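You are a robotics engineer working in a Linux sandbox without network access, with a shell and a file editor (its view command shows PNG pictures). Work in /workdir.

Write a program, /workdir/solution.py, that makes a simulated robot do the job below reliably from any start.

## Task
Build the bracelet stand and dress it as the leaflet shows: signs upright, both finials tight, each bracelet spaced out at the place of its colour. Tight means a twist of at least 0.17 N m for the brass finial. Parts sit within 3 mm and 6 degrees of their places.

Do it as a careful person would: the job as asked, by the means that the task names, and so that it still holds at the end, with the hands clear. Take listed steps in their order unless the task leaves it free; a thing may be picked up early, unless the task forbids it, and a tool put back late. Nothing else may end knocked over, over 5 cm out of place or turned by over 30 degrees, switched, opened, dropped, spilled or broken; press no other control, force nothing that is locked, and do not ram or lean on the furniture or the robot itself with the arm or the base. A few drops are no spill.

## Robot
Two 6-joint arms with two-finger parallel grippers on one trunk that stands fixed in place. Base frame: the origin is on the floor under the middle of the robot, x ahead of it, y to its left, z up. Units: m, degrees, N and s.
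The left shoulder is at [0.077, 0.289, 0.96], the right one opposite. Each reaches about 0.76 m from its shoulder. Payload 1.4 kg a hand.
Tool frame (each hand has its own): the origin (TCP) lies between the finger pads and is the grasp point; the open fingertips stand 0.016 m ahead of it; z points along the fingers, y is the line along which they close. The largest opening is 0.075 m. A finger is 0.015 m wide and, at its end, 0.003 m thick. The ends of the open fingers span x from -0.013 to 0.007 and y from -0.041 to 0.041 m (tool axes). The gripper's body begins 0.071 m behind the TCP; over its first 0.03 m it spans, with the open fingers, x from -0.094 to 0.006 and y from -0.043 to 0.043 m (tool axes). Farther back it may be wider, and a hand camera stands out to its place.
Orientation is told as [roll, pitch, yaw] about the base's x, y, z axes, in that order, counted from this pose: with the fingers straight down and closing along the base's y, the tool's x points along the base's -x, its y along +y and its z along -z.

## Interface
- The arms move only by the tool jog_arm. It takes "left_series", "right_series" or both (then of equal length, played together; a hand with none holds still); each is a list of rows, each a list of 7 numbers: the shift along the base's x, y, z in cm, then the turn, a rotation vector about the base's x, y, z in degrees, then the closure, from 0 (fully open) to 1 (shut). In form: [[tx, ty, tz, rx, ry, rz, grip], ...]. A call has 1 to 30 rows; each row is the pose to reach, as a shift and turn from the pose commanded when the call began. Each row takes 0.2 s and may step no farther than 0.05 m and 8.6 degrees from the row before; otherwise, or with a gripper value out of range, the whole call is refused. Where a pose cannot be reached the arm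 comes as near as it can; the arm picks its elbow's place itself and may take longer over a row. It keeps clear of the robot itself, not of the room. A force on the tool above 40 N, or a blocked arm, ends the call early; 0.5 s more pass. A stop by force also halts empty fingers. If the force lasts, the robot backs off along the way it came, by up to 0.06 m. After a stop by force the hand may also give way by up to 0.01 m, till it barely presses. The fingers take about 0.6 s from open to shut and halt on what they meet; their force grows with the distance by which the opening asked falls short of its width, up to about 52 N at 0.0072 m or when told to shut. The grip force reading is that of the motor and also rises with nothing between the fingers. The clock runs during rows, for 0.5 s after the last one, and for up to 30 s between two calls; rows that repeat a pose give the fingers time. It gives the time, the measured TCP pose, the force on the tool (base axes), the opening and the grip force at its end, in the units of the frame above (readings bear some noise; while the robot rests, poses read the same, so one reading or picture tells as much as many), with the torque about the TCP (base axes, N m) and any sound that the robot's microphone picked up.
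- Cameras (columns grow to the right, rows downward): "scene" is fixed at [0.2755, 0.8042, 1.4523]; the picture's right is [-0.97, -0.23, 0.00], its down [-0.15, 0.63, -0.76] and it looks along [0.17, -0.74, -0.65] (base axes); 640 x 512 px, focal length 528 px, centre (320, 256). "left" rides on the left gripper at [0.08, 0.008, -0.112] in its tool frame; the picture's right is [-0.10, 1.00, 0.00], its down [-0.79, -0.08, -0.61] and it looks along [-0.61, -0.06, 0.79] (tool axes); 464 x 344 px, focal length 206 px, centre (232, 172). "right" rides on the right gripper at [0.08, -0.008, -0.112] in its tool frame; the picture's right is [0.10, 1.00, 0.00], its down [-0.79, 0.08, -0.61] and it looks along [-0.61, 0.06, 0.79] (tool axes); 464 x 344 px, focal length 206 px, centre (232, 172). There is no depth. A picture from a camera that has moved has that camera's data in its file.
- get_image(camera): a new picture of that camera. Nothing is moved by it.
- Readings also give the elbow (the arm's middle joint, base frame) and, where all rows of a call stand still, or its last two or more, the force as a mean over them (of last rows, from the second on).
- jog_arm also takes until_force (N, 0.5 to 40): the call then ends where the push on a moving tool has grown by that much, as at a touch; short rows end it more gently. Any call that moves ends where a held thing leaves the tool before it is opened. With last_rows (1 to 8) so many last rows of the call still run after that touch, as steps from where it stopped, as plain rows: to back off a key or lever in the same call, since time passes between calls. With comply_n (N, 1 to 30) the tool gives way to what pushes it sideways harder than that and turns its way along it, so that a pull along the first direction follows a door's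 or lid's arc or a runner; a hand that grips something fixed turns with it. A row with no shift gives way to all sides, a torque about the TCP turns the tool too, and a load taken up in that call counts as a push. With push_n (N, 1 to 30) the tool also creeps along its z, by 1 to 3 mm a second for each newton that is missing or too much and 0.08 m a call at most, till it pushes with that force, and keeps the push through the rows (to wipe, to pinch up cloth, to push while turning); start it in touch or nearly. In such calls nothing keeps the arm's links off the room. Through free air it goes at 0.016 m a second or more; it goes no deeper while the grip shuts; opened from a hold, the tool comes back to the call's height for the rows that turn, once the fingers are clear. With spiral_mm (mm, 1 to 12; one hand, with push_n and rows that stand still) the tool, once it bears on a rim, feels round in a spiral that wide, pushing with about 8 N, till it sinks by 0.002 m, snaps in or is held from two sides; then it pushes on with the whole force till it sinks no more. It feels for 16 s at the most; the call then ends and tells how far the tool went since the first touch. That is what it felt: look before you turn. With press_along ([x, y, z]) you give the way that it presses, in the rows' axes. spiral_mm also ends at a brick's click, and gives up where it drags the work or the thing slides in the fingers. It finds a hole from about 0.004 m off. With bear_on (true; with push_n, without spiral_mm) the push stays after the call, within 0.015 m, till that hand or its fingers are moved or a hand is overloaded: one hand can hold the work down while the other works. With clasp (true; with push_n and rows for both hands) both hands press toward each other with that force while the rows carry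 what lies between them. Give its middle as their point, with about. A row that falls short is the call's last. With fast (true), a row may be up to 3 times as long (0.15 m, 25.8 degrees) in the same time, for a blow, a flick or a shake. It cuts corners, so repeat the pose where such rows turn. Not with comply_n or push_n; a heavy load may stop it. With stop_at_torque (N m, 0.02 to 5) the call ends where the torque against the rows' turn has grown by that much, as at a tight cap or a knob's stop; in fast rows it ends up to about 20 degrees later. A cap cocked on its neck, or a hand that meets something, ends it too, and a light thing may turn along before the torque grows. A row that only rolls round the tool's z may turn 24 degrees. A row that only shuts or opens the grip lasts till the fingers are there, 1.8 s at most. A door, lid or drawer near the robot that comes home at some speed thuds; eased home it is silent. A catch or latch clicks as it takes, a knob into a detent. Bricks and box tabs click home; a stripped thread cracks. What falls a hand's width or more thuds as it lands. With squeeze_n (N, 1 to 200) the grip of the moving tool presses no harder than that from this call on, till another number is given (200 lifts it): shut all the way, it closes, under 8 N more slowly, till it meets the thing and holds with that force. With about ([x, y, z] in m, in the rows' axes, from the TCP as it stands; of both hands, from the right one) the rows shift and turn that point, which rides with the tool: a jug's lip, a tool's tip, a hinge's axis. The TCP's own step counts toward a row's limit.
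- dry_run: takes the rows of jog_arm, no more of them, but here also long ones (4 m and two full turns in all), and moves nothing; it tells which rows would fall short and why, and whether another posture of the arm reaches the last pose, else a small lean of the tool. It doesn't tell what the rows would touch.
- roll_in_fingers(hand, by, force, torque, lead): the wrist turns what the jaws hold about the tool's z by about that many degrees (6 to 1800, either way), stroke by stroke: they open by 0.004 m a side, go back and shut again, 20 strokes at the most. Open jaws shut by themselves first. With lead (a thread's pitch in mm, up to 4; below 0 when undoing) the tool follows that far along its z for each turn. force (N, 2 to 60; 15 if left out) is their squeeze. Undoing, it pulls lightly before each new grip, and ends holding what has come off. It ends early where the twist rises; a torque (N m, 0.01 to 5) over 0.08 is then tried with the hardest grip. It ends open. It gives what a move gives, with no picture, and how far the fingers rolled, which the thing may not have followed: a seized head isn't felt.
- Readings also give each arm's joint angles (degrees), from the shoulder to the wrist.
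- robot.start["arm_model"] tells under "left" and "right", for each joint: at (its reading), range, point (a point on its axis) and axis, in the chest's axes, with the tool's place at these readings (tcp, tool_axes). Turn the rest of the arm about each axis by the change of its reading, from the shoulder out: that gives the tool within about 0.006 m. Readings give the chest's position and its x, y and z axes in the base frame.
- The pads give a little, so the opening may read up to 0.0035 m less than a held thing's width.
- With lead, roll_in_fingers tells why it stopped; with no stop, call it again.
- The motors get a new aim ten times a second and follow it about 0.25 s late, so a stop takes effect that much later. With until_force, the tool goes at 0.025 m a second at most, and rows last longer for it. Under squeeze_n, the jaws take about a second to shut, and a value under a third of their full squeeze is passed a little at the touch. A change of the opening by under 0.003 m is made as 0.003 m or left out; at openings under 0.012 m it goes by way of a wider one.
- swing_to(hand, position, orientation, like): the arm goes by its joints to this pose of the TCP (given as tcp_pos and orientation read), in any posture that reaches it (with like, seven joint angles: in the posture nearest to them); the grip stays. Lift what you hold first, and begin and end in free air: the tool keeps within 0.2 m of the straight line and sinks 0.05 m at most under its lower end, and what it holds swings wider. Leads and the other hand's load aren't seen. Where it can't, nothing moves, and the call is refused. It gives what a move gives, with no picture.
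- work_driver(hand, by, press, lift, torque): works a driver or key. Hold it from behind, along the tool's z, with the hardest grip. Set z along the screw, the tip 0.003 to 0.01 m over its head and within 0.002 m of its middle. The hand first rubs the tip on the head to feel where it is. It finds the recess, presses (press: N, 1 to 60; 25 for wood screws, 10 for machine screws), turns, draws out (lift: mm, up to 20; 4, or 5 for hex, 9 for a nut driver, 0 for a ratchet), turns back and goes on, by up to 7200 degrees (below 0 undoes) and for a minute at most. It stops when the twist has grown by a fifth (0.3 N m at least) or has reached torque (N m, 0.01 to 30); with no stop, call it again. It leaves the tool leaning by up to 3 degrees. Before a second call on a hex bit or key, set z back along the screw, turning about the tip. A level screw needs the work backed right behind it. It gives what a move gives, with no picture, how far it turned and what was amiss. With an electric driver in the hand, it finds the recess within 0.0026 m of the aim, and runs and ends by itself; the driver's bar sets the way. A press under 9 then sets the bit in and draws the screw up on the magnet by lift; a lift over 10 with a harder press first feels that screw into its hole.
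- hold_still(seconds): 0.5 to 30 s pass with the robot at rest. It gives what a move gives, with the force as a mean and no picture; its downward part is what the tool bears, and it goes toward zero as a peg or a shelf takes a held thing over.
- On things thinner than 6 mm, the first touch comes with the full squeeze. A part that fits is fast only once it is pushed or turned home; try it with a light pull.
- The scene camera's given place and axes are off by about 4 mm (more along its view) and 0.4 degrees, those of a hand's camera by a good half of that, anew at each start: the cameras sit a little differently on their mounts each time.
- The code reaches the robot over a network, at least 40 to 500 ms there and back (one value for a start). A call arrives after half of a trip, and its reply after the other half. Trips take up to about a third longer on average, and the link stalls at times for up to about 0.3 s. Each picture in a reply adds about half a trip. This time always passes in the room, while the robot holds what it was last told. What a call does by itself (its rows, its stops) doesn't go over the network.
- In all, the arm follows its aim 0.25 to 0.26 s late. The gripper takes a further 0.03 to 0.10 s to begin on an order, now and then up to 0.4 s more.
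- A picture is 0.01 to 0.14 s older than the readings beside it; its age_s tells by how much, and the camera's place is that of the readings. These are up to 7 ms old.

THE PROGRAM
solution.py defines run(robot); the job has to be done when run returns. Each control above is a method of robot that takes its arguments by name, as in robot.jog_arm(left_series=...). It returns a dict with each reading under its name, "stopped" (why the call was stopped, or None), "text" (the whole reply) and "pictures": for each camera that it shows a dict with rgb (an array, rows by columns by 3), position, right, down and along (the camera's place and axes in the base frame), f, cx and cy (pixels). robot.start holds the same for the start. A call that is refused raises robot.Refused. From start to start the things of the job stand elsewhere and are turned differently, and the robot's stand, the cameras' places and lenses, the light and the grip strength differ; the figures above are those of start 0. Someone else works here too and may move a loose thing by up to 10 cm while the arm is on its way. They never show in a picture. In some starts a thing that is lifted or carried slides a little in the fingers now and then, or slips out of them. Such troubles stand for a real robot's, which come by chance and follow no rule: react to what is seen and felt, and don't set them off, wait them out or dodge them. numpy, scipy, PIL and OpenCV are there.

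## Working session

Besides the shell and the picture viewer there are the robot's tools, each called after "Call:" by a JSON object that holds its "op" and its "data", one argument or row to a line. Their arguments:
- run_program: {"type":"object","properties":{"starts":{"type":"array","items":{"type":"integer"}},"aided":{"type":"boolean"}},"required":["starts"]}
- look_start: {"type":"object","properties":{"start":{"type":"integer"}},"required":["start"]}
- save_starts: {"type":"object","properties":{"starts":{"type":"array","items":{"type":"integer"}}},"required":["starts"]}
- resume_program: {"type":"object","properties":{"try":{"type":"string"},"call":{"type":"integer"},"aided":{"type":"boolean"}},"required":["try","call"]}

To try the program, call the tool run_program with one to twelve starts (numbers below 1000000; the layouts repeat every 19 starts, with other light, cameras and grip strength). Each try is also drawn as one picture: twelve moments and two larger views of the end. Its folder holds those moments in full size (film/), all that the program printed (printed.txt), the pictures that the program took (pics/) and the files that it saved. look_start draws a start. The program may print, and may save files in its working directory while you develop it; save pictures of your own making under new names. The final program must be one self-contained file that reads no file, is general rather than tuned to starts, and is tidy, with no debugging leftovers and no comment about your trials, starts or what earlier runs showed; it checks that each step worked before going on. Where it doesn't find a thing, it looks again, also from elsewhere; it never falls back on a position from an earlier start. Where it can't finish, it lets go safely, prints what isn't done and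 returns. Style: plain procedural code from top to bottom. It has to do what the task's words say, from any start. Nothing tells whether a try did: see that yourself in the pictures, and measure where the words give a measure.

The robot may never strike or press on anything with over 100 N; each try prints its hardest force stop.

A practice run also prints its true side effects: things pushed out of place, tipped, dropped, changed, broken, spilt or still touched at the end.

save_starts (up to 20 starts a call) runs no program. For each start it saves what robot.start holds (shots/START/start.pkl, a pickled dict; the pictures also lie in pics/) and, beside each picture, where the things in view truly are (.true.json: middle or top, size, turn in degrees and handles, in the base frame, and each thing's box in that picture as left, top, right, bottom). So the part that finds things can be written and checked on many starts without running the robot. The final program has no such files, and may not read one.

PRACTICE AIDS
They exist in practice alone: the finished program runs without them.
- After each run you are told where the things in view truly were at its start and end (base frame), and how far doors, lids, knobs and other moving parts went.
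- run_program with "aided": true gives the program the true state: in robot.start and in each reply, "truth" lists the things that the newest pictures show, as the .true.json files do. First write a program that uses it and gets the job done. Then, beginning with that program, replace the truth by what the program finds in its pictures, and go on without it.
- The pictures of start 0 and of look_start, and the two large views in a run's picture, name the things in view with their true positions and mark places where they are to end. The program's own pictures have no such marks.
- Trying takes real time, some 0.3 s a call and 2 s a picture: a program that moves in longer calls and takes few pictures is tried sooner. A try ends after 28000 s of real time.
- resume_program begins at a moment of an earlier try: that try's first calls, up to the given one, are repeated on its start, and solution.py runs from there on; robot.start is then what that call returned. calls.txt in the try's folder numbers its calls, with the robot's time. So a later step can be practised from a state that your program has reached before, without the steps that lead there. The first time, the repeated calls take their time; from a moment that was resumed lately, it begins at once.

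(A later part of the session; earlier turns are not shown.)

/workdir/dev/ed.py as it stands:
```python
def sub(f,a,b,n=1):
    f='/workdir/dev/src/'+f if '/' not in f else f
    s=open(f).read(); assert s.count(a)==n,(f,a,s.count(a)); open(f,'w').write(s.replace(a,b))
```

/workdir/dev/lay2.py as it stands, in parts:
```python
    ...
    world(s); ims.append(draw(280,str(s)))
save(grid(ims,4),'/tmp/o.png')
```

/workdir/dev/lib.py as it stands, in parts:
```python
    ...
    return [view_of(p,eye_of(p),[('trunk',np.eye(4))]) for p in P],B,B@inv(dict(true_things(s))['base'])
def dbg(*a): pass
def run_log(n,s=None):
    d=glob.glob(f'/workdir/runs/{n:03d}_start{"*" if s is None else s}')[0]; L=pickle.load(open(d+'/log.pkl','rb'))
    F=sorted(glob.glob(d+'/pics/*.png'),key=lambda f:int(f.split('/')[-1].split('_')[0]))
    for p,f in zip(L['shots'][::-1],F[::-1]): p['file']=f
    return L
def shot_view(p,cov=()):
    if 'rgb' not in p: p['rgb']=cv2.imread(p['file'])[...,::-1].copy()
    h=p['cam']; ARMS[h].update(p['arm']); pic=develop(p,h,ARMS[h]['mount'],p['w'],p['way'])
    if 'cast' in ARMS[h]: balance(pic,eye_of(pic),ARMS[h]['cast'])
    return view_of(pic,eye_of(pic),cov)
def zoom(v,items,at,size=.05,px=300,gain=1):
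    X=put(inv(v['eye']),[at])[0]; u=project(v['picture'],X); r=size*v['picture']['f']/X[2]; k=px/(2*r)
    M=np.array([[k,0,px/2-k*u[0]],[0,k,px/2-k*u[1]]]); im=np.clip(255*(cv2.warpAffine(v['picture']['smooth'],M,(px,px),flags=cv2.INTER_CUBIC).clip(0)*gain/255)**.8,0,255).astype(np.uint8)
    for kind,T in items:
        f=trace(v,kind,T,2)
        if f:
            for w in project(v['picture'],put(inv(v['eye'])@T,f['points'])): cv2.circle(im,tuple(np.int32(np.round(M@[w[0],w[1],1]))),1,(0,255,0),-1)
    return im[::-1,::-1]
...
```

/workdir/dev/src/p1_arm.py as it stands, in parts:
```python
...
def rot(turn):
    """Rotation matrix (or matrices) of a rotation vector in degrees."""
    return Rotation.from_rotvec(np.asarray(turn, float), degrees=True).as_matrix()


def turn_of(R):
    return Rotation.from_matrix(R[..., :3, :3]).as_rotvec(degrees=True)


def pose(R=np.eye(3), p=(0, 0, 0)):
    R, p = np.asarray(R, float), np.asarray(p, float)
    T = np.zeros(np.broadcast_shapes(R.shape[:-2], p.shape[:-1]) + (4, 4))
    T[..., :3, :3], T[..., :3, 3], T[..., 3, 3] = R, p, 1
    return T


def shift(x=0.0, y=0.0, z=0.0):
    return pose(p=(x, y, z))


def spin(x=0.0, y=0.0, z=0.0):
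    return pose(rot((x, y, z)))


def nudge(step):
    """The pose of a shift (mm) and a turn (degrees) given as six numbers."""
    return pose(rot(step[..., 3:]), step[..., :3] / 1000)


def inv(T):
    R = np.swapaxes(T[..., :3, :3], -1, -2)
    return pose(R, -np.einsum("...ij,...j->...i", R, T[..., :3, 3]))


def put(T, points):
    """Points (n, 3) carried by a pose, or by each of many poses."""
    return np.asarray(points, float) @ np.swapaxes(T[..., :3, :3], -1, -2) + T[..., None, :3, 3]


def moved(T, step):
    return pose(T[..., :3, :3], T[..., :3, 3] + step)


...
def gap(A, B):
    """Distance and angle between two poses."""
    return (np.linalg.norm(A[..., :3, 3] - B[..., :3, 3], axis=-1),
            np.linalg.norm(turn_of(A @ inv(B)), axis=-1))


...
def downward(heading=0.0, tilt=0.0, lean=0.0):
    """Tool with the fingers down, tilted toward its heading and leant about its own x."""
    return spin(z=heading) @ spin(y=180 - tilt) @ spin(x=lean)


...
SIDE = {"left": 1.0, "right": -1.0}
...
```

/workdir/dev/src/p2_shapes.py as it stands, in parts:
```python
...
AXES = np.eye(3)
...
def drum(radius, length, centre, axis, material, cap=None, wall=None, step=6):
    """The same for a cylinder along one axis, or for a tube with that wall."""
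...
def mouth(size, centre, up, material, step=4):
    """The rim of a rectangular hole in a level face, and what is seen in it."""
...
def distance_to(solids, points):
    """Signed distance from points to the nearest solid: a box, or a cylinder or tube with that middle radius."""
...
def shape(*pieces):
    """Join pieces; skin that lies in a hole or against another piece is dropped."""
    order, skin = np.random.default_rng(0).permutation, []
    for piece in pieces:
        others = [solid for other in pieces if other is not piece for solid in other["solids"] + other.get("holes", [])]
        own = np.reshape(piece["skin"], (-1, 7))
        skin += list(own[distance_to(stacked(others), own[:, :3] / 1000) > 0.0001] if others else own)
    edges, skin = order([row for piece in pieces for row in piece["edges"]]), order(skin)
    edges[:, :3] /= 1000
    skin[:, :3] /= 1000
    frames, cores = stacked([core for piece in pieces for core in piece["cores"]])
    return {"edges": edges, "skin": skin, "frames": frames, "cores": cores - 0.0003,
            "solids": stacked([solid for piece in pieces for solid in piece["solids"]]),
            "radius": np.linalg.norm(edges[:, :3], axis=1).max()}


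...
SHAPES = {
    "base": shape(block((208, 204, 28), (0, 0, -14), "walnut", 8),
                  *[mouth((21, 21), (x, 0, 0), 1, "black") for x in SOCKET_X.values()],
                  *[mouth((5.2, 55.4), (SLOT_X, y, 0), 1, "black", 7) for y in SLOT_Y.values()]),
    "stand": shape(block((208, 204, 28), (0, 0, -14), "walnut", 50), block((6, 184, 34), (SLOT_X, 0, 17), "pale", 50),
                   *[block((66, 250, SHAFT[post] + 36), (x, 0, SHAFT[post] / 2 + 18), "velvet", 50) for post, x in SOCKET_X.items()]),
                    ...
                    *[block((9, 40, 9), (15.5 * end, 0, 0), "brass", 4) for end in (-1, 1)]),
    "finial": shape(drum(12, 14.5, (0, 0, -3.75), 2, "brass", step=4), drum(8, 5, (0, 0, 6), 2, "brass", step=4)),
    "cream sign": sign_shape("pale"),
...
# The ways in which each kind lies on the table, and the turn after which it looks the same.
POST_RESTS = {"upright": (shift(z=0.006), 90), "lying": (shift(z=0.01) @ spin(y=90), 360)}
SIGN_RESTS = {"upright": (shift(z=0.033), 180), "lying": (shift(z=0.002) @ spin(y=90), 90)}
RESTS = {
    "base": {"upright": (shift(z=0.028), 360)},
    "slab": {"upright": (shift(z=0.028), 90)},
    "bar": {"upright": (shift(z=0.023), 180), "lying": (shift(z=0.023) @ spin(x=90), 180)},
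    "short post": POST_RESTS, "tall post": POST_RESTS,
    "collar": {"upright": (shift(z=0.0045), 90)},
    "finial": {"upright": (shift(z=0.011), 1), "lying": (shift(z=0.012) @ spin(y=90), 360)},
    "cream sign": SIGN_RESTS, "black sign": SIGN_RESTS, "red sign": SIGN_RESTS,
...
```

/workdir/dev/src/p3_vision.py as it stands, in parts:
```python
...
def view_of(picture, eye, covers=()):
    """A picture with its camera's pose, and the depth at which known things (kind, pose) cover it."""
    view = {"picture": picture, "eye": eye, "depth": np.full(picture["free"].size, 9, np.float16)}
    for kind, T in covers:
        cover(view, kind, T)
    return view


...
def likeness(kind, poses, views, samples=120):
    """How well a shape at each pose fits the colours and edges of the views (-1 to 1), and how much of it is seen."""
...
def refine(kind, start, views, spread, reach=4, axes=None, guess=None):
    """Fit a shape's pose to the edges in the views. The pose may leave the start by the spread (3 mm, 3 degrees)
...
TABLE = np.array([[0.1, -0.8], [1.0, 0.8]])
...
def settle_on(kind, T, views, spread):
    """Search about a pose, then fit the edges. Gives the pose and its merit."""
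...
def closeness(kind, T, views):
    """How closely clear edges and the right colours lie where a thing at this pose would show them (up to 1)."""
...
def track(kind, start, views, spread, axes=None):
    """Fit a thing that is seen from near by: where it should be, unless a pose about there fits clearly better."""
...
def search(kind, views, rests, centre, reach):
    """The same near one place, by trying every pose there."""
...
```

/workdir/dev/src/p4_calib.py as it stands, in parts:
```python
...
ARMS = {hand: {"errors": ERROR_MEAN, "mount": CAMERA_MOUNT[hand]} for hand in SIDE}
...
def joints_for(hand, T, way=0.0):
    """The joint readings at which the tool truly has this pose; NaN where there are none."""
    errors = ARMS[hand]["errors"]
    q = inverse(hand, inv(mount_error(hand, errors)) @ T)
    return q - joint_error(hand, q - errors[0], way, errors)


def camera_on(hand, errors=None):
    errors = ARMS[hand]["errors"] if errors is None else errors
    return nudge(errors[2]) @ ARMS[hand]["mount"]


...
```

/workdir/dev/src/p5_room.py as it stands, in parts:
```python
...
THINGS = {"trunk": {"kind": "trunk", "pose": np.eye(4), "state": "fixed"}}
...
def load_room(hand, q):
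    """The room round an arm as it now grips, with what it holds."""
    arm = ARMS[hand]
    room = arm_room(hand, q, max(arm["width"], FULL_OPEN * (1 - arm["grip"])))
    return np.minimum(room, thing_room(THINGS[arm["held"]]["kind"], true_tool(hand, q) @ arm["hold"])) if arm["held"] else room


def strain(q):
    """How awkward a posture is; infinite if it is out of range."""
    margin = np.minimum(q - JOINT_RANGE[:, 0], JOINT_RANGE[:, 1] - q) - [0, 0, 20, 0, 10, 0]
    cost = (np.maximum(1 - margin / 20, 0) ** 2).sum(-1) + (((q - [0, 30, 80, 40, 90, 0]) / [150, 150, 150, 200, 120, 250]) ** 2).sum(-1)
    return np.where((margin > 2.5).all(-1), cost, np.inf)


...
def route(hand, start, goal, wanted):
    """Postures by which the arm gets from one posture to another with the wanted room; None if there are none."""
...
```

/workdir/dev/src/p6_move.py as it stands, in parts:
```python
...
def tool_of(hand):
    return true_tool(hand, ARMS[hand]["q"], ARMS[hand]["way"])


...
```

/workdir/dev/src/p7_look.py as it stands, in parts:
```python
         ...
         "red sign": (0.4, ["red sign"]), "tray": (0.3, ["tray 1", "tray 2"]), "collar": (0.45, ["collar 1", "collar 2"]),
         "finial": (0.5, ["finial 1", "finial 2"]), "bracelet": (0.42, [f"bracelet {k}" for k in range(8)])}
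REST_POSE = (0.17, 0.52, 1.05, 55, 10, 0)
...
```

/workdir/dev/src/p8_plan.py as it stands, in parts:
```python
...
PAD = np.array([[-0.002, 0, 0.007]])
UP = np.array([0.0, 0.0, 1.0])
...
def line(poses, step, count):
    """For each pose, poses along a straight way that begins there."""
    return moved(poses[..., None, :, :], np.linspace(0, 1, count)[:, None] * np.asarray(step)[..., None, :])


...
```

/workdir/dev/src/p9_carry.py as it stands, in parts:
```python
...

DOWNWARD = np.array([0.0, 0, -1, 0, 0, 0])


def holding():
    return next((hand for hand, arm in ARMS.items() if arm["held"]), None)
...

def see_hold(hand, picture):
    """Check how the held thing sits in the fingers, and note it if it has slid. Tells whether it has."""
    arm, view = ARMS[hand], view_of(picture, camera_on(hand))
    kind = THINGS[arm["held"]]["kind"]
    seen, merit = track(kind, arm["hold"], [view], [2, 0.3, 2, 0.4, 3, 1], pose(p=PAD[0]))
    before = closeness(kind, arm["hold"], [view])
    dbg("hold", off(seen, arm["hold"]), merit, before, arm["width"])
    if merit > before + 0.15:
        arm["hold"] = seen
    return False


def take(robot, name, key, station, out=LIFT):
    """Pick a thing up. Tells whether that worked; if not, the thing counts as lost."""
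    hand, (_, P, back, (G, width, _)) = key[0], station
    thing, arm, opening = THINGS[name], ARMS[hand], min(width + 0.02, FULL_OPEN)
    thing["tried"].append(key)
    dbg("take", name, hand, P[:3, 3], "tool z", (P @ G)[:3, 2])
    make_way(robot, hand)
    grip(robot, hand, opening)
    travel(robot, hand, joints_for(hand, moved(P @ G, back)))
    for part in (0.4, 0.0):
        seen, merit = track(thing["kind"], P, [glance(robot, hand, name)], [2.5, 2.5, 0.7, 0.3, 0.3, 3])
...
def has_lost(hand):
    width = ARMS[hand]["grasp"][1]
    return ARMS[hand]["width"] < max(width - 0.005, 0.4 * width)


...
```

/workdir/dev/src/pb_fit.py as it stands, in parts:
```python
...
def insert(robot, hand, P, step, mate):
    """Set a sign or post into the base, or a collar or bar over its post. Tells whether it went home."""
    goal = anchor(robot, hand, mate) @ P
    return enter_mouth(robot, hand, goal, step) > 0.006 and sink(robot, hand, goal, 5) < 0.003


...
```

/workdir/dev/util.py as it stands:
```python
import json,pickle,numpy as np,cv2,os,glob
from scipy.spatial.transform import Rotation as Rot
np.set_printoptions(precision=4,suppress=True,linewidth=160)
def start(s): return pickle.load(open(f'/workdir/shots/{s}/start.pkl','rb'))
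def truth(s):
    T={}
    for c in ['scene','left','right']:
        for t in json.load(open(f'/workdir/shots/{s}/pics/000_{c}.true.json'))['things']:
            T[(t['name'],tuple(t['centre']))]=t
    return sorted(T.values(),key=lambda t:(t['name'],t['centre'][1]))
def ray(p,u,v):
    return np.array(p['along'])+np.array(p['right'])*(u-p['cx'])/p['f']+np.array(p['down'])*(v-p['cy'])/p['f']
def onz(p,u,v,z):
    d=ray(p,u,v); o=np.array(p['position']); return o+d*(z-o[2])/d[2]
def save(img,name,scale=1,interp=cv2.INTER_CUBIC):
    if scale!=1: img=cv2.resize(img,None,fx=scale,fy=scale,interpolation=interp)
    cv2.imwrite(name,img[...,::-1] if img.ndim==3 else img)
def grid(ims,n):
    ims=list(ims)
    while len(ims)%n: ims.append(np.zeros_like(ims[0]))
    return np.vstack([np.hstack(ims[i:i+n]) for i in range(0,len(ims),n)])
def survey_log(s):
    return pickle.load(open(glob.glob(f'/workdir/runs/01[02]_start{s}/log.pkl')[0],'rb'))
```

```bash
cd /workdir/dev; export OMP_NUM_THREADS=1 OPENBLAS_NUM_THREADS=1; grep -n "take\|@" ../runs/054_start14/printed.txt | head; cat > dbg8.py <<'E'
from lib import *
np.set_printoptions(precision=1,suppress=True)
L=run_log(54,14); p=L['shots'][-1]; st=L['marks'][-1][2]
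THINGS.clear(); THINGS.update(p['things']); TABLE[:]=st['table']
for h in SIDE: ARMS[h].update(st['arms'][h])
a=ARMS['left']; print(a['held'],a['q'],a['width']); T=tool_of('left'); print(T[:3,3]*1000,T[:3,2],T[:3,0])
print({n:(t['pose'][:3,3]*1000).round() for n,t in THINGS.items() if gap(t['pose'],T)[0]<.2})
for way in (UP,-T[:3,2]):
    q=joints_for('left',line(T,.12*way,13)); print(1000*load_room('left',q),strain(q))
P=pose(p=[.314,.55,.7445+.04])
for yaw in range(0,360,45):
    q=joints_for('left',P@spin(z=yaw)@inv(a['hold'])); 
    if np.isfinite(strain(q)):
        t=time.time(); print(yaw,q,load_room('left',q),[route('left',a['q'],q,w) is not None for w in(.025,.012,.005)],time.time()-t)
E
python dbg8.py
```

```text
1:@ 0 face call 143 shot 62 cpu 68
9:@ 1 face call 157 shot 64 cpu 69
12:  take collar 2 left [0.517 0.124 0.744] tool z [0.171 -0.027 -0.985]
83:@ 2 step black sign call 169 shot 67 cpu 406
86:@ 3 step black sign call 169 shot 67 cpu 415
89:@ 4 step black sign call 169 shot 67 cpu 426
92:@ 5 step black sign call 169 shot 67 cpu 437
95:@ 6 step black sign call 169 shot 67 cpu 448
98:@ 7 step black sign call 169 shot 67 cpu 459
101:@ 8 step black sign call 169 shot 67 cpu 469
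collar 2 [22.2 55.1 63.9 45.8 94.  14.2] 0.0389
[513.1 124.1 795.3] [ 0.2 -0.  -1. ] [-1.   0.2 -0.2]
{'base': array([387.,  -5., 768.]), 'leaflet': array([622.,  41., 742.]), 'tall post': array([498., 264., 746.]), 'short post': array([499., 204., 746.]), 'holder': array([498., 234., 750.]), 'collar 2': array([517., 124., 744.]), 'green bracelet': array([407., 147., 750.])}
[13.1 20.2 29.1 31.8 35.5 39.5 40.  40.  40.  40.  40.  40.  40. ] [0.1 0.1 0.1 0.1 0.1 0.1 0.1 0.1 0.1 0.1 0.1 0.1 0.2]
[13.1 20.1 28.9 30.9 34.3 37.8 40.  40.  40.  40.  40.  40.  40. ] [0.1 0.1 0.1 0.1 0.1 0.1 0.1 0.1 0.1 0.1 0.1 0.1 0.1]
0 [-43.6  26.9 112.3  27.7  85.  -42.2] 0.039990459472420636 [False, False, False] 10.990543842315674
45 [-44.8  26.9 112.5  24.6  92.1   1.1] 0.039990974496387666 [False, False, False] 10.635754823684692
90 [-46.1  26.9 112.3  27.5  99.2  44.4] 0.03999051660564734 [False, False, False] 10.40900993347168
135 [-46.7  27.1 111.9  34.9 102.5  89.2] 0.03999030851922125 [False, False, False] 10.754618406295776
315 [-43.   27.1 111.9  35.1  81.9 -87.1] 0.03999024940377838 [False, False, False] 12.18169379234314
```

```bash
cd /workdir/dev; export OMP_NUM_THREADS=1 OPENBLAS_NUM_THREADS=1; rm -rf /tmp/src_bak8; cp -r src /tmp/src_bak8; cat > fin4.py <<'E'
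from lib import *
L=run_log(54,5); ims=[]
for i in (163,164,165,169,170,171,172,173):
    p=L['shots'][i]; v=shot_view(p); T=v['eye']@inv(camera_on(p['cam']))
    at=p['things']['finial 2']['pose'][:3,3] if p['things']['finial 2']['state']=='loose' else put(T,[[0,0,.008]])[0] if p['held'] else np.array([.39,-.315,.751])
    ims.append(zoom(v,[],at,.025,300))
L=run_log(54,9)
for i in (87,88,89,90):
    p=L['shots'][i]; v=shot_view(p); T=v['eye']@inv(camera_on(p['cam'])); ims.append(zoom(v,[],put(T,[[0,0,.02]])[0],.04,300,1.5))
save(grid(ims,4),'/tmp/o.png')
E
rm -f /tmp/o.png; python fin4.py; grep -h "TRUE\|CHECK" ../runs/053_start1/printed.txt
```

```text
  CHECK finial 2 [-0.0 -0.3 0.3 -0.0 0.0 -0.0] 0.4989
  CHECK finial 1 [-0.0 0.5 0.3 0.1 -0.1 -0.0] 0.4834
  CHECK yellow bracelet [-0.2 1.4 -1.4 0.4 0.0 0.2] 0.5211
```

View /tmp/o.png

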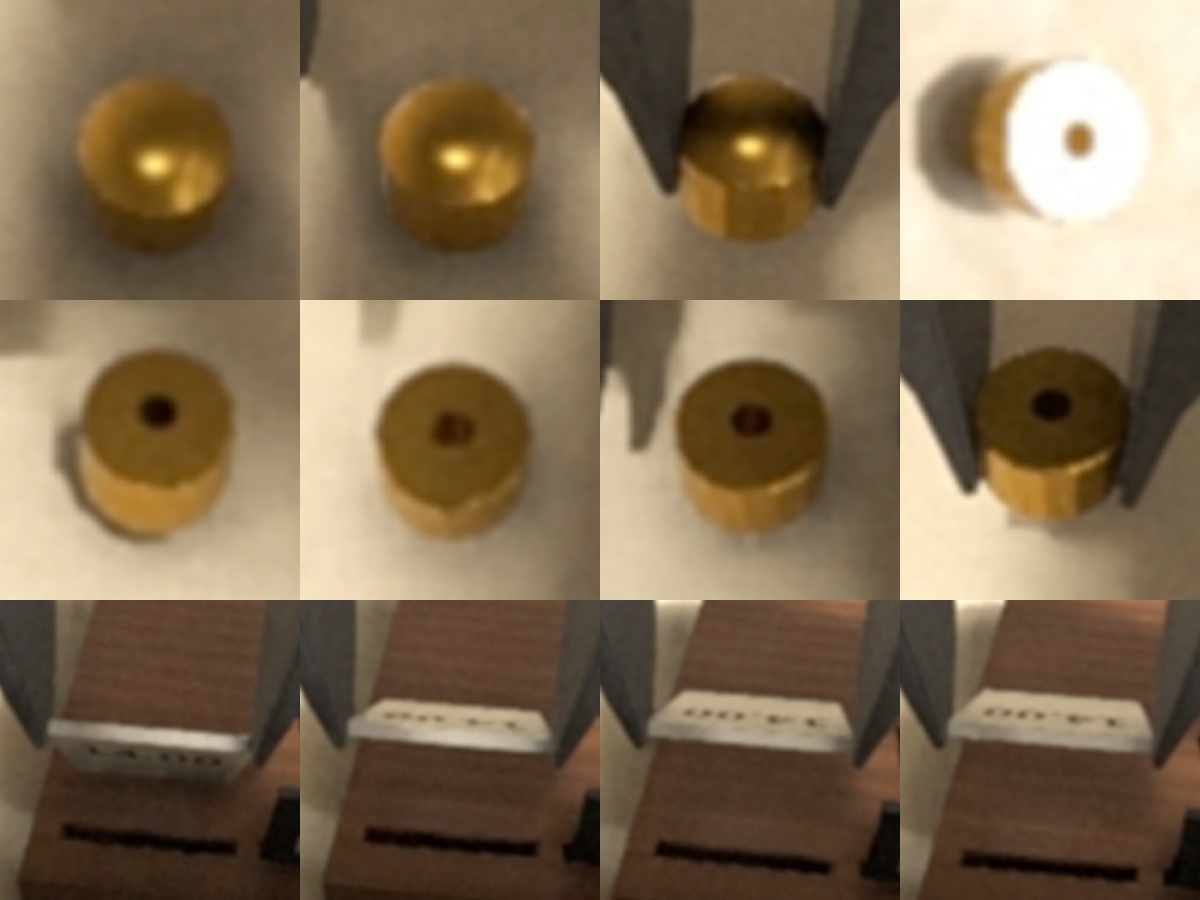

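```bash
cd /workdir/dev; export OMP_NUM_THREADS=1 OPENBLAS_NUM_THREADS=1; cat > /tmp/e1.py <<'E'
import sys; sys.path.insert(0,'/workdir/dev')
from ed import sub
sub('p2_shapes.py','''    "finial": shape(drum(12, 14.5, (0, 0, -3.75), 2, "brass", step=4), drum(8, 5, (0, 0, 6), 2, "brass", step=4)),''',
'''    "finial": shape(drum(12, 14.5, (0, 0, -3.75), 2, "brass", step=4), drum(8, 5, (0, 0, 6), 2, "brass", step=4),
                    mouth((5, 5), (0, 0, -11), -1, "black", 2)),''')
sub('p2_shapes.py','''POST_RESTS = {"upright": (shift(z=0.006), 90), "lying": (shift(z=0.01) @ spin(y=90), 360)}
SIGN_RESTS = {"upright": (shift(z=0.033), 180), "lying": (shift(z=0.002) @ spin(y=90), 90)}''',
'''POST_RESTS = {"upright": (shift(z=0.006), 90), "standing": (shift(), 90), "lying": (shift(z=0.01) @ spin(y=90), 360)}
SIGN_RESTS = {"upright": (shift(z=0.033), 180), "lying": (shift(z=0.002) @ spin(y=90), 360)}''')
sub('p2_shapes.py','''"lying": (shift(z=0.012) @ spin(y=90), 360)},''','''"lying": (shift(z=0.012) @ spin(y=90), 360),
               "upturned": (shift(z=0.011) @ spin(y=180), 1)},''')
sub('p2_shapes.py','''            "radius": np.linalg.norm(edges[:, :3], axis=1).max()}''','''            "radius": np.linalg.norm(edges[:, :3], axis=1).max(), "middle": pose(p=(edges[:, :3].min(0) + edges[:, :3].max(0)) / 2)}''')
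E
python /tmp/e1.py; cat > fin5.py <<'E'
from lib import *
np.set_printoptions(precision=1,suppress=True)
L=run_log(54,5)
V=[shot_view(L['shots'][i]) for i in range(166,173)]
THINGS.clear(); THINGS.update(L['shots'][170]['things']); TABLE[:]=L['marks'][-1][2]['table']
for views in (V[:3],V[3:5],V[3:]):
  for rest in RESTS['finial']:
    f=search('finial',views,[rest],np.array([.39,-.315,.74]),.03); m,r,T=max(f,key=lambda e:e[0]); print(rest,round(m,2),T[:3,3]*1000,end=' | ')
  print()
T=moved(RESTS['finial']['upturned'][0],[.39,-.315,.74]); print(settle_on('finial',T,V[3:],[2,2,3,0,0,0])[0][:3,3]*1000)
V=[shot_view(L['shots'][i]) for i in (163,164)]
for rest in RESTS['finial']:
    f=search('finial',V,[rest],np.array([.479,-.446,.74]),.02); m,r,T=max(f,key=lambda e:e[0]); print(rest,round(m,2),T[:3,3]*1000,end=' | ')
E
sed -i 's/f=search(.finial.,V,\[rest\]/THINGS["finial 2"]["state"]="guessed"; f=search("finial",V,[rest]/' fin5.py; python fin5.py
```

```text
upright 0.56 [ 388.5 -315.9  757.3] | lying 0.41 [ 390.4 -313.5  752. ] | upturned 0.53 [ 388.4 -315.9  750.9] | 
upright 0.42 [ 392.  -318.1  751.6] | lying 0.3 [ 392.5 -317.2  752. ] | upturned 0.47 [ 388.8 -315.7  750.9] | 
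upright 0.53 [ 391.9 -316.5  750.3] | lying 0.47 [ 386.4 -316.2  752. ] | upturned 0.6 [ 388.6 -315.8  750.9] | 
[ 388.8 -316.   750.2]
upright 0.69 [ 478.3 -447.1  748.9] | lying 0.61 [ 472.  -444.5  752. ] | upturned 0.58 [ 473.4 -445.5  751. ] | 
```

```bash
cd /workdir/dev; export OMP_NUM_THREADS=1 OPENBLAS_NUM_THREADS=1; cat > /tmp/e2.py <<'E'
import sys,re; sys.path.insert(0,'/workdir/dev')
from ed import sub
s=open('src/p9_carry.py').read()
a=s.index('def see_hold'); b=s.index('def take(')
s=s[:a]+'''def see_hold(hand, picture, widely=False):
    """Check how the held thing sits in the fingers, and note it if it has slid. Tells whether it has slid far."""
    arm, views, pad = ARMS[hand], [view_of(picture, camera_on(hand))], pose(p=PAD[0])
    kind, hold, spread = THINGS[arm["held"]]["kind"], arm["hold"], [2, 0.3, 2, 0.4, 3, 1]
    if has_lost(hand):
        raise RuntimeError("it has left the fingers")
    fits = [(closeness(kind, hold, views) + 0.12, hold), track(kind, hold, views, spread, pad)[::-1]]
    if widely:
        poses = pad @ SLIDES @ inv(pad) @ hold
        poses = poses[np.argsort(-sum(likeness(kind, poses, views, 60)))[:150]]
        poses = poses[distance_to(SHAPES[kind]["solids"], put(inv(poses), [PAD[0] + arm["width"] / 2 * AXES[1]])[:, 0]) < 0.008]
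        for _ in range(8):
            if len(poses):
                T = refine(kind, poses[0], views, [4, 0.5, 4, 1, 6, 2], 5, pad)[0]
                fits.append((closeness(kind, T, views) - 0.05, T))
                poses = poses[np.hypot(*np.transpose(np.transpose(gap(poses, poses[0])) / [0.005, 8])) > 1]
    merit, arm["hold"] = max(fits, key=lambda fit: fit[0])
    dbg("hold", off(arm["hold"], hold), merit, fits[0][0] - 0.12, arm["width"])
    if slid := np.hypot(*np.divide(gap(inv(arm["hold"]), inv(hold)), [0.004, 4])) > 1:
        arm["grasp"] = (inv(arm["hold"]), *arm["grasp"][1:])
    return slid


'''+s[b:]
s=s.replace('''DOWNWARD = np.array([0.0, 0, -1, 0, 0, 0])
''','''DOWNWARD = np.array([0.0, 0, -1, 0, 0, 0])
# The ways in which a thing may slide and turn between the pads.
SLIDES = nudge(np.array([[x, 0, z, 0, 180 * t ** 3 / 1.3 + 180 * t / 4.3, 0] for x in range(-15, 16, 3) for z in range(-9, 19, 3) for t in np.arange(-1, 1, 1 / 16)]))
''')
open('src/p9_carry.py','w').write(s)
E
python /tmp/e2.py; cat > hold1.py <<'E'
from lib import *
np.set_printoptions(precision=1,suppress=True,linewidth=200)
rng=np.random.default_rng(0); pad=pose(p=PAD[0])
def off(A,B): return np.r_[(A-B)[:3,3]*1000,turn_of(A@inv(B))]
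for n,s in eval(sys.argv[1]):
    L=run_log(n,s); last=None
    for i,p in enumerate(L['shots']):
        if not p.get('held') or p['held']=='base': last=None; continue
        k=0 if last!=p['held'] else k+1; last=p['held']
        if k>1: continue
        v=shot_view(p); h=p['cam']; THINGS.clear(); THINGS.update(p['things']); a=ARMS[h]; kind=THINGS[p['held']]['kind']
        def go(hold):
            a.update(held=p['held'],hold=hold,width=p['w'],grasp=(None,p['w'],0)); r=see_hold(h,v['picture'],True); return r,a['hold'],closeness(kind,a['hold'],[view_of(v['picture'],camera_on(h))])
        t=time.time(); r,H,m=go(p['hold']); o='%d %3d %-12s m%.2f %s'%(s,i,p['held'][:12],m,'SLID '+str(off(H,p['hold'])) if r else '')
        e=[]
        for j in range(4):
            d=nudge(np.array([rng.uniform(-8,8),0,rng.uniform(-2,11),0,rng.normal()*12*(j%2),0])); r2,H2,m2=go(pad@inv(d)@inv(pad)@H); x=off(H2@SHAPES[kind]['middle'],H@SHAPES[kind]['middle']); e.append('%.1f/%.0f'%(np.linalg.norm(x[:3]),np.linalg.norm(x[3:])))
        print(o,*e,'%.1fs'%((time.time()-t)/5),flush=True)
E
python hold1.py "[(54,5),(53,1)]" > /tmp/h1.txt & python hold1.py "[(54,9),(54,3),(54,6),(54,12),(54,14)]"; wait; cat /tmp/h1.txt
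```

```text
Traceback (most recent call last):
  File "/workdir/dev/hold1.py", line 14, in <module>
    t=time.time(); r,H,m=go(p['hold']); o='%d %3d %-12s m%.2f %s'%(s,i,p['held'][:12],m,'SLID '+str(off(H,p['hold'])) if r else '')
                         ~~^^^^^^^^^^^
  File "/workdir/dev/hold1.py", line 13, in go
    a.update(held=p['held'],hold=hold,width=p['w'],grasp=(None,p['w'],0)); r=see_hold(h,v['picture'],True); return r,a['hold'],closeness(kind,a['hold'],[view_of(v['picture'],camera_on(h))])
                                                                             ~~~~~~~~^^^^^^^^^^^^^^^^^^^^^
  File "/workdir/dev/src/p9_carry.py", line 69, in see_hold
    dbg("hold", off(arm["hold"], hold), merit, fits[0][0] - 0.12, arm["width"])
                ^^^
NameError: name 'off' is not defined
Traceback (most recent call last):
  File "/workdir/dev/hold1.py", line 14, in <module>
    t=time.time(); r,H,m=go(p['hold']); o='%d %3d %-12s m%.2f %s'%(s,i,p['held'][:12],m,'SLID '+str(off(H,p['hold'])) if r else '')
                         ~~^^^^^^^^^^^
  File "/workdir/dev/hold1.py", line 13, in go
    a.update(held=p['held'],hold=hold,width=p['w'],grasp=(None,p['w'],0)); r=see_hold(h,v['picture'],True); return r,a['hold'],closeness(kind,a['hold'],[view_of(v['picture'],camera_on(h))])
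                                                                             ~~~~~~~~^^^^^^^^^^^^^^^^^^^^^
  File "/workdir/dev/src/p9_carry.py", line 69, in see_hold
    dbg("hold", off(arm["hold"], hold), merit, fits[0][0] - 0.12, arm["width"])
                ^^^
NameError: name 'off' is not defined
```

```bash
cd /workdir/dev; export OMP_NUM_THREADS=1 OPENBLAS_NUM_THREADS=1; cat >> lib.py <<'E'
def off(A,B): return np.r_[(A-B)[:3,3]*1000,turn_of(A@inv(B))]
E
python hold1.py "[(54,5),(53,1)]" > /tmp/h1.txt 2>&1 & python hold1.py "[(54,9),(54,3),(54,6),(54,12),(54,14)]"; wait; cat /tmp/h1.txt
```

```text
9  73 black sign   m0.68 SLID [-5.   0.2  2.1 -0.2  0.7 -0.6] 0.3/0 2.3/4 1.5/1 0.3/0 0.1s
9  74 black sign   m0.73 SLID [ -24.1    0.1  -26.    -0.1 -129.5   -0.1] 6.0/2 45.4/133 45.5/132 0.4/1 0.1s
9  79 red sign     m0.74  0.3/1 1.4/1 0.3/1 0.8/1 0.1s
9  80 red sign     m0.67 SLID [ 3.7 -0.4 -5.5  0.4 -2.5 -1.5] 18.6/38 16.1/35 0.8/0 16.2/37 0.1s
9  85 cream sign   m0.62 SLID [ -5.    0.   -0.9   0.  -37.8   0.2] 11.1/1 3.1/1 1.6/1 2.7/2 0.1s
9  86 cream sign   m0.57 SLID [ -6.3  -0.    0.4   0.  -38.5   0.2] 16.6/39 16.8/39 11.1/1 2.6/5 0.1s
3  64 bar 1        m0.69  0.1/180 0.1/0 0.2/0 0.1/0 0.2s
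3  67 bar 2        m0.71 SLID [  -0.6   -0.2   -0.2   -0.4 -179.8   -0.4] 0.2/0 0.5/0 0.6/0 0.2/0 0.2s
3  70 purple brace m0.73 SLID [ -2.7  -0.1   2.9  -0.2 178.5  -0.2] 0.1/0 0.2/0 0.2/0 0.1/0 0.2s
6  64 bar 2        m0.68  1.2/0 0.8/179 0.9/180 18.7/167 0.2s
6  67 purple brace m0.71 SLID [ -3.6  -0.1   3.4  -0.1 178.3  -0.1] 0.9/180 0.8/0 0.2/180 0.6/0 0.2s
6  78 teal bracele m0.54  2.3/1 2.4/1 1.8/180 2.8/1 0.2s
12  64 bar 2        m0.39  3.2/179 5.4/10 3.1/180 2.7/180 0.2s
12  67 purple brace m0.76  0.6/0 0.3/0 0.1/0 0.1/0 0.2s
14  66 collar 2     m0.80  0.3/180 0.2/0 0.1/0 0.4/0 0.2s
5  98 black sign   m0.54  2.8/2 5.2/2 5.5/2 3.7/2 0.1s
5  99 black sign   m0.75  34.2/127 1.0/0 2.3/1 0.9/0 0.1s
5 104 red sign     m0.74  3.1/3 1.6/0 0.9/0 2.7/3 0.2s
5 105 red sign     m0.77  2.4/4 0.7/0 0.7/0 0.3/0 0.1s
5 110 cream sign   m0.59  15.1/38 16.2/37 1.4/1 20.9/40 0.1s
5 111 cream sign   m0.67  0.7/0 0.2/0 0.4/0 0.2/0 0.1s
5 116 tall post    m0.71  4.3/1 3.8/2 6.1/0 1.1/1 0.2s
5 117 tall post    m0.68  10.7/0 5.0/2 1.2/0 1.0/1 0.2s
5 122 short post   m0.69  3.3/4 1.8/1 3.3/3 3.8/3 0.2s
5 123 short post   m0.65  2.5/0 5.2/3 5.2/5 5.2/3 0.2s
5 128 collar 2     m0.82 SLID [ 1.8  0.2  1.1  0.1  8.1 -0.1] 1.6/4 0.5/0 1.6/4 1.4/3 0.2s
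5 129 collar 2     m0.66  3.4/8 4.4/12 5.8/12 5.1/12 0.2s
5 134 collar 1     m0.83  0.9/0 0.1/0 0.2/0 0.6/0 0.2s
5 135 collar 1     m0.74  2.6/0 0.6/0 0.1/0 3.7/9 0.2s
5 141 collar 1     m0.82  0.4/0 0.4/0 10.2/16 12.2/16 0.2s
5 142 collar 1     m0.69  0.4/0 12.4/16 15.1/15 6.2/22 0.2s
5 153 bar 1        m0.55  1.3/180 0.4/0 2.2/1 0.4/180 0.2s
5 154 bar 1        m0.53  5.0/179 0.4/179 0.8/180 0.9/180 0.2s
5 159 bar 2        m0.59  1.3/180 0.6/180 0.1/0 0.2/0 0.2s
5 160 bar 2        m0.58  0.6/180 1.4/0 0.6/180 0.3/0 0.2s
5 165 finial 2     m0.50  3.3/73 4.1/72 2.7/0 4.3/74 0.2s
5 173 finial 2     m0.54 SLID [ 2.5 -0.1 -6.7  0.   0.2 -0. ] 2.0/0 2.5/4 1.9/4 2.0/4 0.2s
5 174 finial 2     m0.44 SLID [  -2.8    0.1   14.6   -0.2 -154.6   -0. ] 1.1/1 2.9/17 2.9/3 9.9/12 0.2s
1   0 finial 2     m0.53  3.7/154 1.2/19 5.8/129 4.4/167 0.2s
1   1 finial 2     m0.51  12.4/73 1.0/8 4.5/75 0.9/15 0.2s
1   9 finial 1     m0.62 SLID [  2.8  -0.1   2.6  -0.1 -89.1  -0.2] 2.8/6 2.2/6 2.4/6 5.1/0 0.2s
1  10 finial 1     m0.54  3.4/18 4.3/74 2.7/20 3.1/18 0.2s
1  16 yellow brace m0.73 SLID [   3.     0.2   -4.5    0.7 -179.8   -0.1] 0.5/0 0.6/0 0.4/0 0.6/0 0.2s
1  17 yellow brace m0.40  2.8/1 2.0/1 1.8/1 2.3/1 0.2s
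```

```bash
cd /workdir/dev; export OMP_NUM_THREADS=1 OPENBLAS_NUM_THREADS=1; cat > /tmp/e2.py <<'E'
import sys,re; sys.path.insert(0,'/workdir/dev')
s=open('src/p9_carry.py').read()
a=s.index('def see_hold'); b=s.index('def take(')
s=s[:a]+'''def see_hold(hand, picture):
    """Check how the held thing sits in the fingers, and note it if it has slid, which is mostly downward.
    Tells whether it has slid far."""
    if has_lost(hand):
        raise RuntimeError("it has left the fingers")
    arm, views, down = ARMS[hand], [view_of(picture, camera_on(hand))], -tool_of(hand)[2, :3]
    kind, hold, pad = THINGS[arm["held"]]["kind"], arm["hold"], pose(rot([0, np.degrees(np.arctan2(down[0], down[2])), 0]), PAD[0])
    poses = pad @ nudge(SLIDES) @ inv(pad) @ hold
    guesses = poses[np.argsort(np.abs(SLIDES) @ SLIDE_COST - sum(likeness(kind, poses, views, 60)))[:6]]
    fits = np.array([hold] + [refine(kind, T, views, [1, 0.3, 3, 0.4, 2, 1], 4, pad)[0] for T in [hold, *guesses]])
    slides = inv(pad) @ fits @ inv(hold) @ pad
    slides = np.c_[1000 * slides[:, :3, 3], turn_of(slides)]
    merits = [closeness(kind, T, views) for T in fits] - np.abs(slides) @ SLIDE_COST - 0.1 * (np.arange(len(fits)) > 0)
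    best = np.argmax(merits)
    dbg("hold", slides[best], merits[best], merits[0], arm["width"])
    arm["hold"], slid = fits[best], np.abs(slides[best]).max() > 3
    if slid:
        arm["grasp"] = (inv(arm["hold"]), *arm["grasp"][1:])
    return slid


'''+s[b:]
s=re.sub(r'# The ways in which a thing may slide.*\n.*\n','''# The ways in which a thing may slide and turn between the pads (mm and degrees; z is down), and how unlikely each unit is.
SLIDES = np.array([[x, 0, z, 0, turn, 0] for x in range(-9, 10, 3) for z in range(-8, 19, 2) for turn in (-32, -22, -14, -8, -4, 0, 4, 8, 14, 22, 32)])
SLIDE_COST = np.array([0.02, 0, 0.004, 0, 0.007, 0])
''',s)
open('src/p9_carry.py','w').write(s)
E
python /tmp/e2.py; cat > hold1.py <<'E'
from lib import *
np.set_printoptions(precision=1,suppress=True,linewidth=200)
rng=np.random.default_rng(0)
def dbg(*a): global LAST; LAST=a
for n,s in eval(sys.argv[1]):
    L=run_log(n,s); last=None
    for i,p in enumerate(L['shots']):
        if not p.get('held') or p['held']=='base': last=None; continue
        k=0 if last!=p['held'] else k+1; last=p['held']
        if k>1: continue
        v=shot_view(p); h=p['cam']; THINGS.clear(); THINGS.update(p['things']); a=ARMS[h]; kind=THINGS[p['held']]['kind']; a.update(q=v['picture']['q'],way=0.)
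        down=-tool_of(h)[2,:3]; pad=pose(rot([0, np.degrees(np.arctan2(down[0], down[2])), 0]), PAD[0])
        def go(hold):
            a.update(held=p['held'],hold=hold,width=p['w'],grasp=(None,p['w'],0)); r=see_hold(h,v['picture']); return r,a['hold'],closeness(kind,a['hold'],[view_of(v['picture'],camera_on(h))])
        r,H,m=go(p['hold']); o='%d %3d %-12s %.2f>%.2f %s'%(s,i,p['held'][:12],LAST[3],m,('SLID ' if r else '')+str(LAST[1][[0,2,4]]) if abs(LAST[1]).max()>.01 else '')
        e=[]
        for j in range(5):
            d=nudge(np.array([rng.normal()*(1+3*(j==4)),0,rng.uniform(3,13),0,rng.normal()*8*(j%2),0])); r2,H2,m2=go(pad@inv(d)@inv(pad)@H); x=off(H2@SHAPES[kind]['middle'],H@SHAPES[kind]['middle']); e.append('%.1f/%.0f'%(np.linalg.norm(x[:3]),np.linalg.norm(x[3:])))
        print(o,*e,flush=True)
E
python hold1.py "[(54,5),(53,1)]" > /tmp/h1.txt 2>&1 & python hold1.py "[(54,9),(54,3),(54,6),(54,12),(54,14)]"; wait; cat /tmp/h1.txt
```

```text
Traceback (most recent call last):
  File "/workdir/dev/hold1.py", line 15, in <module>
    r,H,m=go(p['hold']); o='%d %3d %-12s %.2f>%.2f %s'%(s,i,p['held'][:12],LAST[3],m,('SLID ' if r else '')+str(LAST[1][[0,2,4]]) if abs(LAST[1]).max()>.01 else '')
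                                                                           ^^^^
NameError: name 'LAST' is not definedTraceback (most recent call last):
  File "/workdir/dev/hold1.py", line 15, in <module>
    r,H,m=go(p['hold']); o='%d %3d %-12s %.2f>%.2f %s'%(s,i,p['held'][:12],LAST[3],m,('SLID ' if r else '')+str(LAST[1][[0,2,4]]) if abs(LAST[1]).max()>.01 else '')
                                                                           ^^^^
NameError: name 'LAST' is not defined
```

```bash
cd /workdir/dev; export OMP_NUM_THREADS=1 OPENBLAS_NUM_THREADS=1; sed -i 's/^def dbg(\*a): pass/LAST=[]\ndef dbg(*a): LAST[:]=a/' lib.py; sed -i '/^def dbg/d' hold1.py
python hold1.py "[(54,5),(53,1)]" > /tmp/h1.txt 2>&1 & python hold1.py "[(54,9),(54,3),(54,6),(54,12),(54,14)]"; wait; cat /tmp/h1.txt
```

```text
9  73 black sign   0.24>0.60 SLID [-3.   2.8 -3.7] 0.3/0 0.3/0 1.6/1 1.8/1 0.3/0
9  74 black sign   0.46>0.46  2.3/9 2.3/9 7.0/7 2.6/10 4.8/7
9  79 red sign     0.45>0.45  1.4/0 3.2/2 0.8/0 2.1/3 7.6/1
9  80 red sign     0.45>0.45  0.6/0 3.0/1 1.2/0 1.9/0 4.0/1
9  85 cream sign   0.09>0.65 SLID [ 1.  15.2  2.4] 1.0/0 0.8/0 1.9/0 2.8/1 0.5/0
9  86 cream sign   0.12>0.66 SLID [ 0.7 15.1  1. ] 1.5/0 0.6/0 7.2/0 2.0/4 2.1/1
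3  64 bar 1        0.53>0.70 [0.3 0.6 0.5] 0.3/0 0.6/0 0.0/0 0.9/0 0.6/0
3  67 bar 2        0.50>0.66 [-0.5 -0.4  0.1] 0.9/0 2.4/1 0.4/0 0.7/1 3.3/1
3  70 purple brace 0.42>0.70 [-2.6  2.9 -1.3] 0.5/0 1.6/1 1.8/0 1.2/1 0.5/0
6  64 bar 2        0.55>0.66 [-0.5 -0.6 -0. ] 1.9/1 0.3/1 1.2/1 1.6/1 0.2/0
6  67 purple brace 0.38>0.70 [-3.   2.4 -1.1] 0.5/0 0.6/0 0.2/0 0.6/0 1.3/1
6  78 teal bracele 0.54>0.54  3.5/0 2.4/1 3.7/0 3.6/0 5.1/1
12  64 bar 2        0.39>0.39  0.3/1 1.4/0 0.8/1 1.5/2 4.5/0
12  67 purple brace 0.33>0.75 [-2.8  1.8 -1. ] 0.8/0 0.3/0 0.8/0 0.4/0 0.5/0
14  66 collar 2     0.49>0.78 [-0.7 -0.2  0.2] 0.1/0 1.7/0 0.2/0 0.2/1 0.2/0
5  98 black sign   0.54>0.54  3.9/3 3.7/3 4.0/0 4.8/3 3.6/3
5  99 black sign   0.57>0.74 [-0.3  0.  -0.7] 0.4/0 0.9/0 1.6/0 2.1/6 2.2/5
5 104 red sign     0.58>0.77 [-0.5  0.7 -0.7] 0.5/0 0.4/0 2.2/3 2.1/1 2.6/1
5 105 red sign     0.64>0.77 [ 0.  -0.3  0.7] 0.2/0 1.1/0 1.1/0 2.3/4 0.1/0
5 110 cream sign   0.43>0.59 [ 0.  -0.4 -0.4] 0.7/0 1.0/1 1.8/1 3.0/1 1.2/0
5 111 cream sign   0.67>0.67  1.3/0 0.1/0 0.5/0 1.5/0 2.2/1
5 116 tall post    0.71>0.71  11.6/0 3.6/0 11.2/0 10.7/2 8.4/0
5 117 tall post    0.68>0.68  3.6/0 1.8/0 10.6/0 8.9/11 7.1/0
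5 122 short post   0.45>0.68 [-0.1 -2.1 -0.3] 8.7/0 5.4/2 9.0/0 8.7/2 1.5/1
5 123 short post   0.45>0.67 SLID [ 0.1 -4.7  0.8] 6.8/0 11.8/3 12.1/0 11.1/12 6.7/0
5 128 collar 2     0.47>0.79 SLID [-0.1  0.3  8.1] 0.2/0 1.4/4 0.4/0 2.3/2 2.0/0
5 129 collar 2     0.66>0.66  2.9/8 2.7/5 3.0/8 4.5/12 4.9/8
5 134 collar 1     0.56>0.81 [-0.5 -0.2  0.2] 0.2/0 0.2/0 2.3/1 9.5/24 1.4/0
5 135 collar 1     0.74>0.74  1.4/0 0.3/0 0.6/0 0.7/0 1.8/0
5 141 collar 1     0.60>0.83 [-0.2 -0.3 -0.1] 2.4/1 2.4/0 0.1/0 0.3/0 0.1/0
5 142 collar 1     0.69>0.69  0.5/0 1.8/4 1.0/0 9.2/24 4.9/1
5 153 bar 1        0.55>0.55  3.5/1 0.6/0 1.5/0 0.6/0 0.6/0
5 154 bar 1        0.53>0.53  1.3/0 0.5/1 2.4/0 1.4/0 0.2/0
5 159 bar 2        0.32>0.58 [-0.3 -0.5 -0.1] 1.0/0 0.8/1 0.6/0 1.3/1 1.7/0
5 160 bar 2        0.58>0.58  0.5/0 0.8/0 0.6/0 0.4/0 2.3/0
5 165 finial 2     0.50>0.50  2.3/0 4.6/22 0.2/0 1.0/3 1.8/0
5 173 finial 2     0.21>0.53 SLID [ 2.8 -7.1  0. ] 1.3/0 1.9/7 1.2/0 1.3/0 0.3/0
5 174 finial 2     0.26>0.38 SLID [-0.1 -3.5  0. ] 4.1/0 2.0/2 0.7/0 0.5/14 6.4/0
1   0 finial 2     0.53>0.53  0.3/0 0.5/3 1.8/0 0.3/7 6.6/4
1   1 finial 2     0.51>0.51  0.2/0 1.8/12 0.4/0 1.1/6 4.2/0
1   9 finial 1     0.26>0.65 SLID [ 0.2 -2.3 13.7] 0.7/0 1.7/5 0.1/0 1.4/1 0.4/0
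1  10 finial 1     0.54>0.54  1.0/0 0.7/2 0.7/0 1.3/3 1.5/0
1  16 yellow brace 0.36>0.71 SLID [ 3.2 -3.4  0.4] 1.5/0 0.2/0 0.4/0 1.1/1 0.2/0
1  17 yellow brace 0.40>0.40  2.7/0 2.0/0 2.0/0 3.6/5 1.2/0
```

```bash
cd /workdir/dev; export OMP_NUM_THREADS=1 OPENBLAS_NUM_THREADS=1; cat > hold2.py <<'E'
from lib import *
ims=[]
for n,s,i in [(54,5,116),(54,5,117),(54,5,122),(54,5,123),(54,3,70),(54,12,67),(53,1,16),(54,6,78),(54,9,73),(54,9,74),(54,5,128),(53,1,9)]:
    p=run_log(n,s)['shots'][i]; v=shot_view(p); h=p['cam']; T=v['eye']@inv(camera_on(h)); k=p['things'][p['held']]['kind']
    ims.append(zoom(v,[(k,T@p['hold'])],put(T,[[0,0,.005]])[0],.07 if 'post' in k else .048,380,1.3))
save(grid(ims,4),'/tmp/o.png')
E
rm -f /tmp/o.png; python hold2.py
```

```text
(no output)
```

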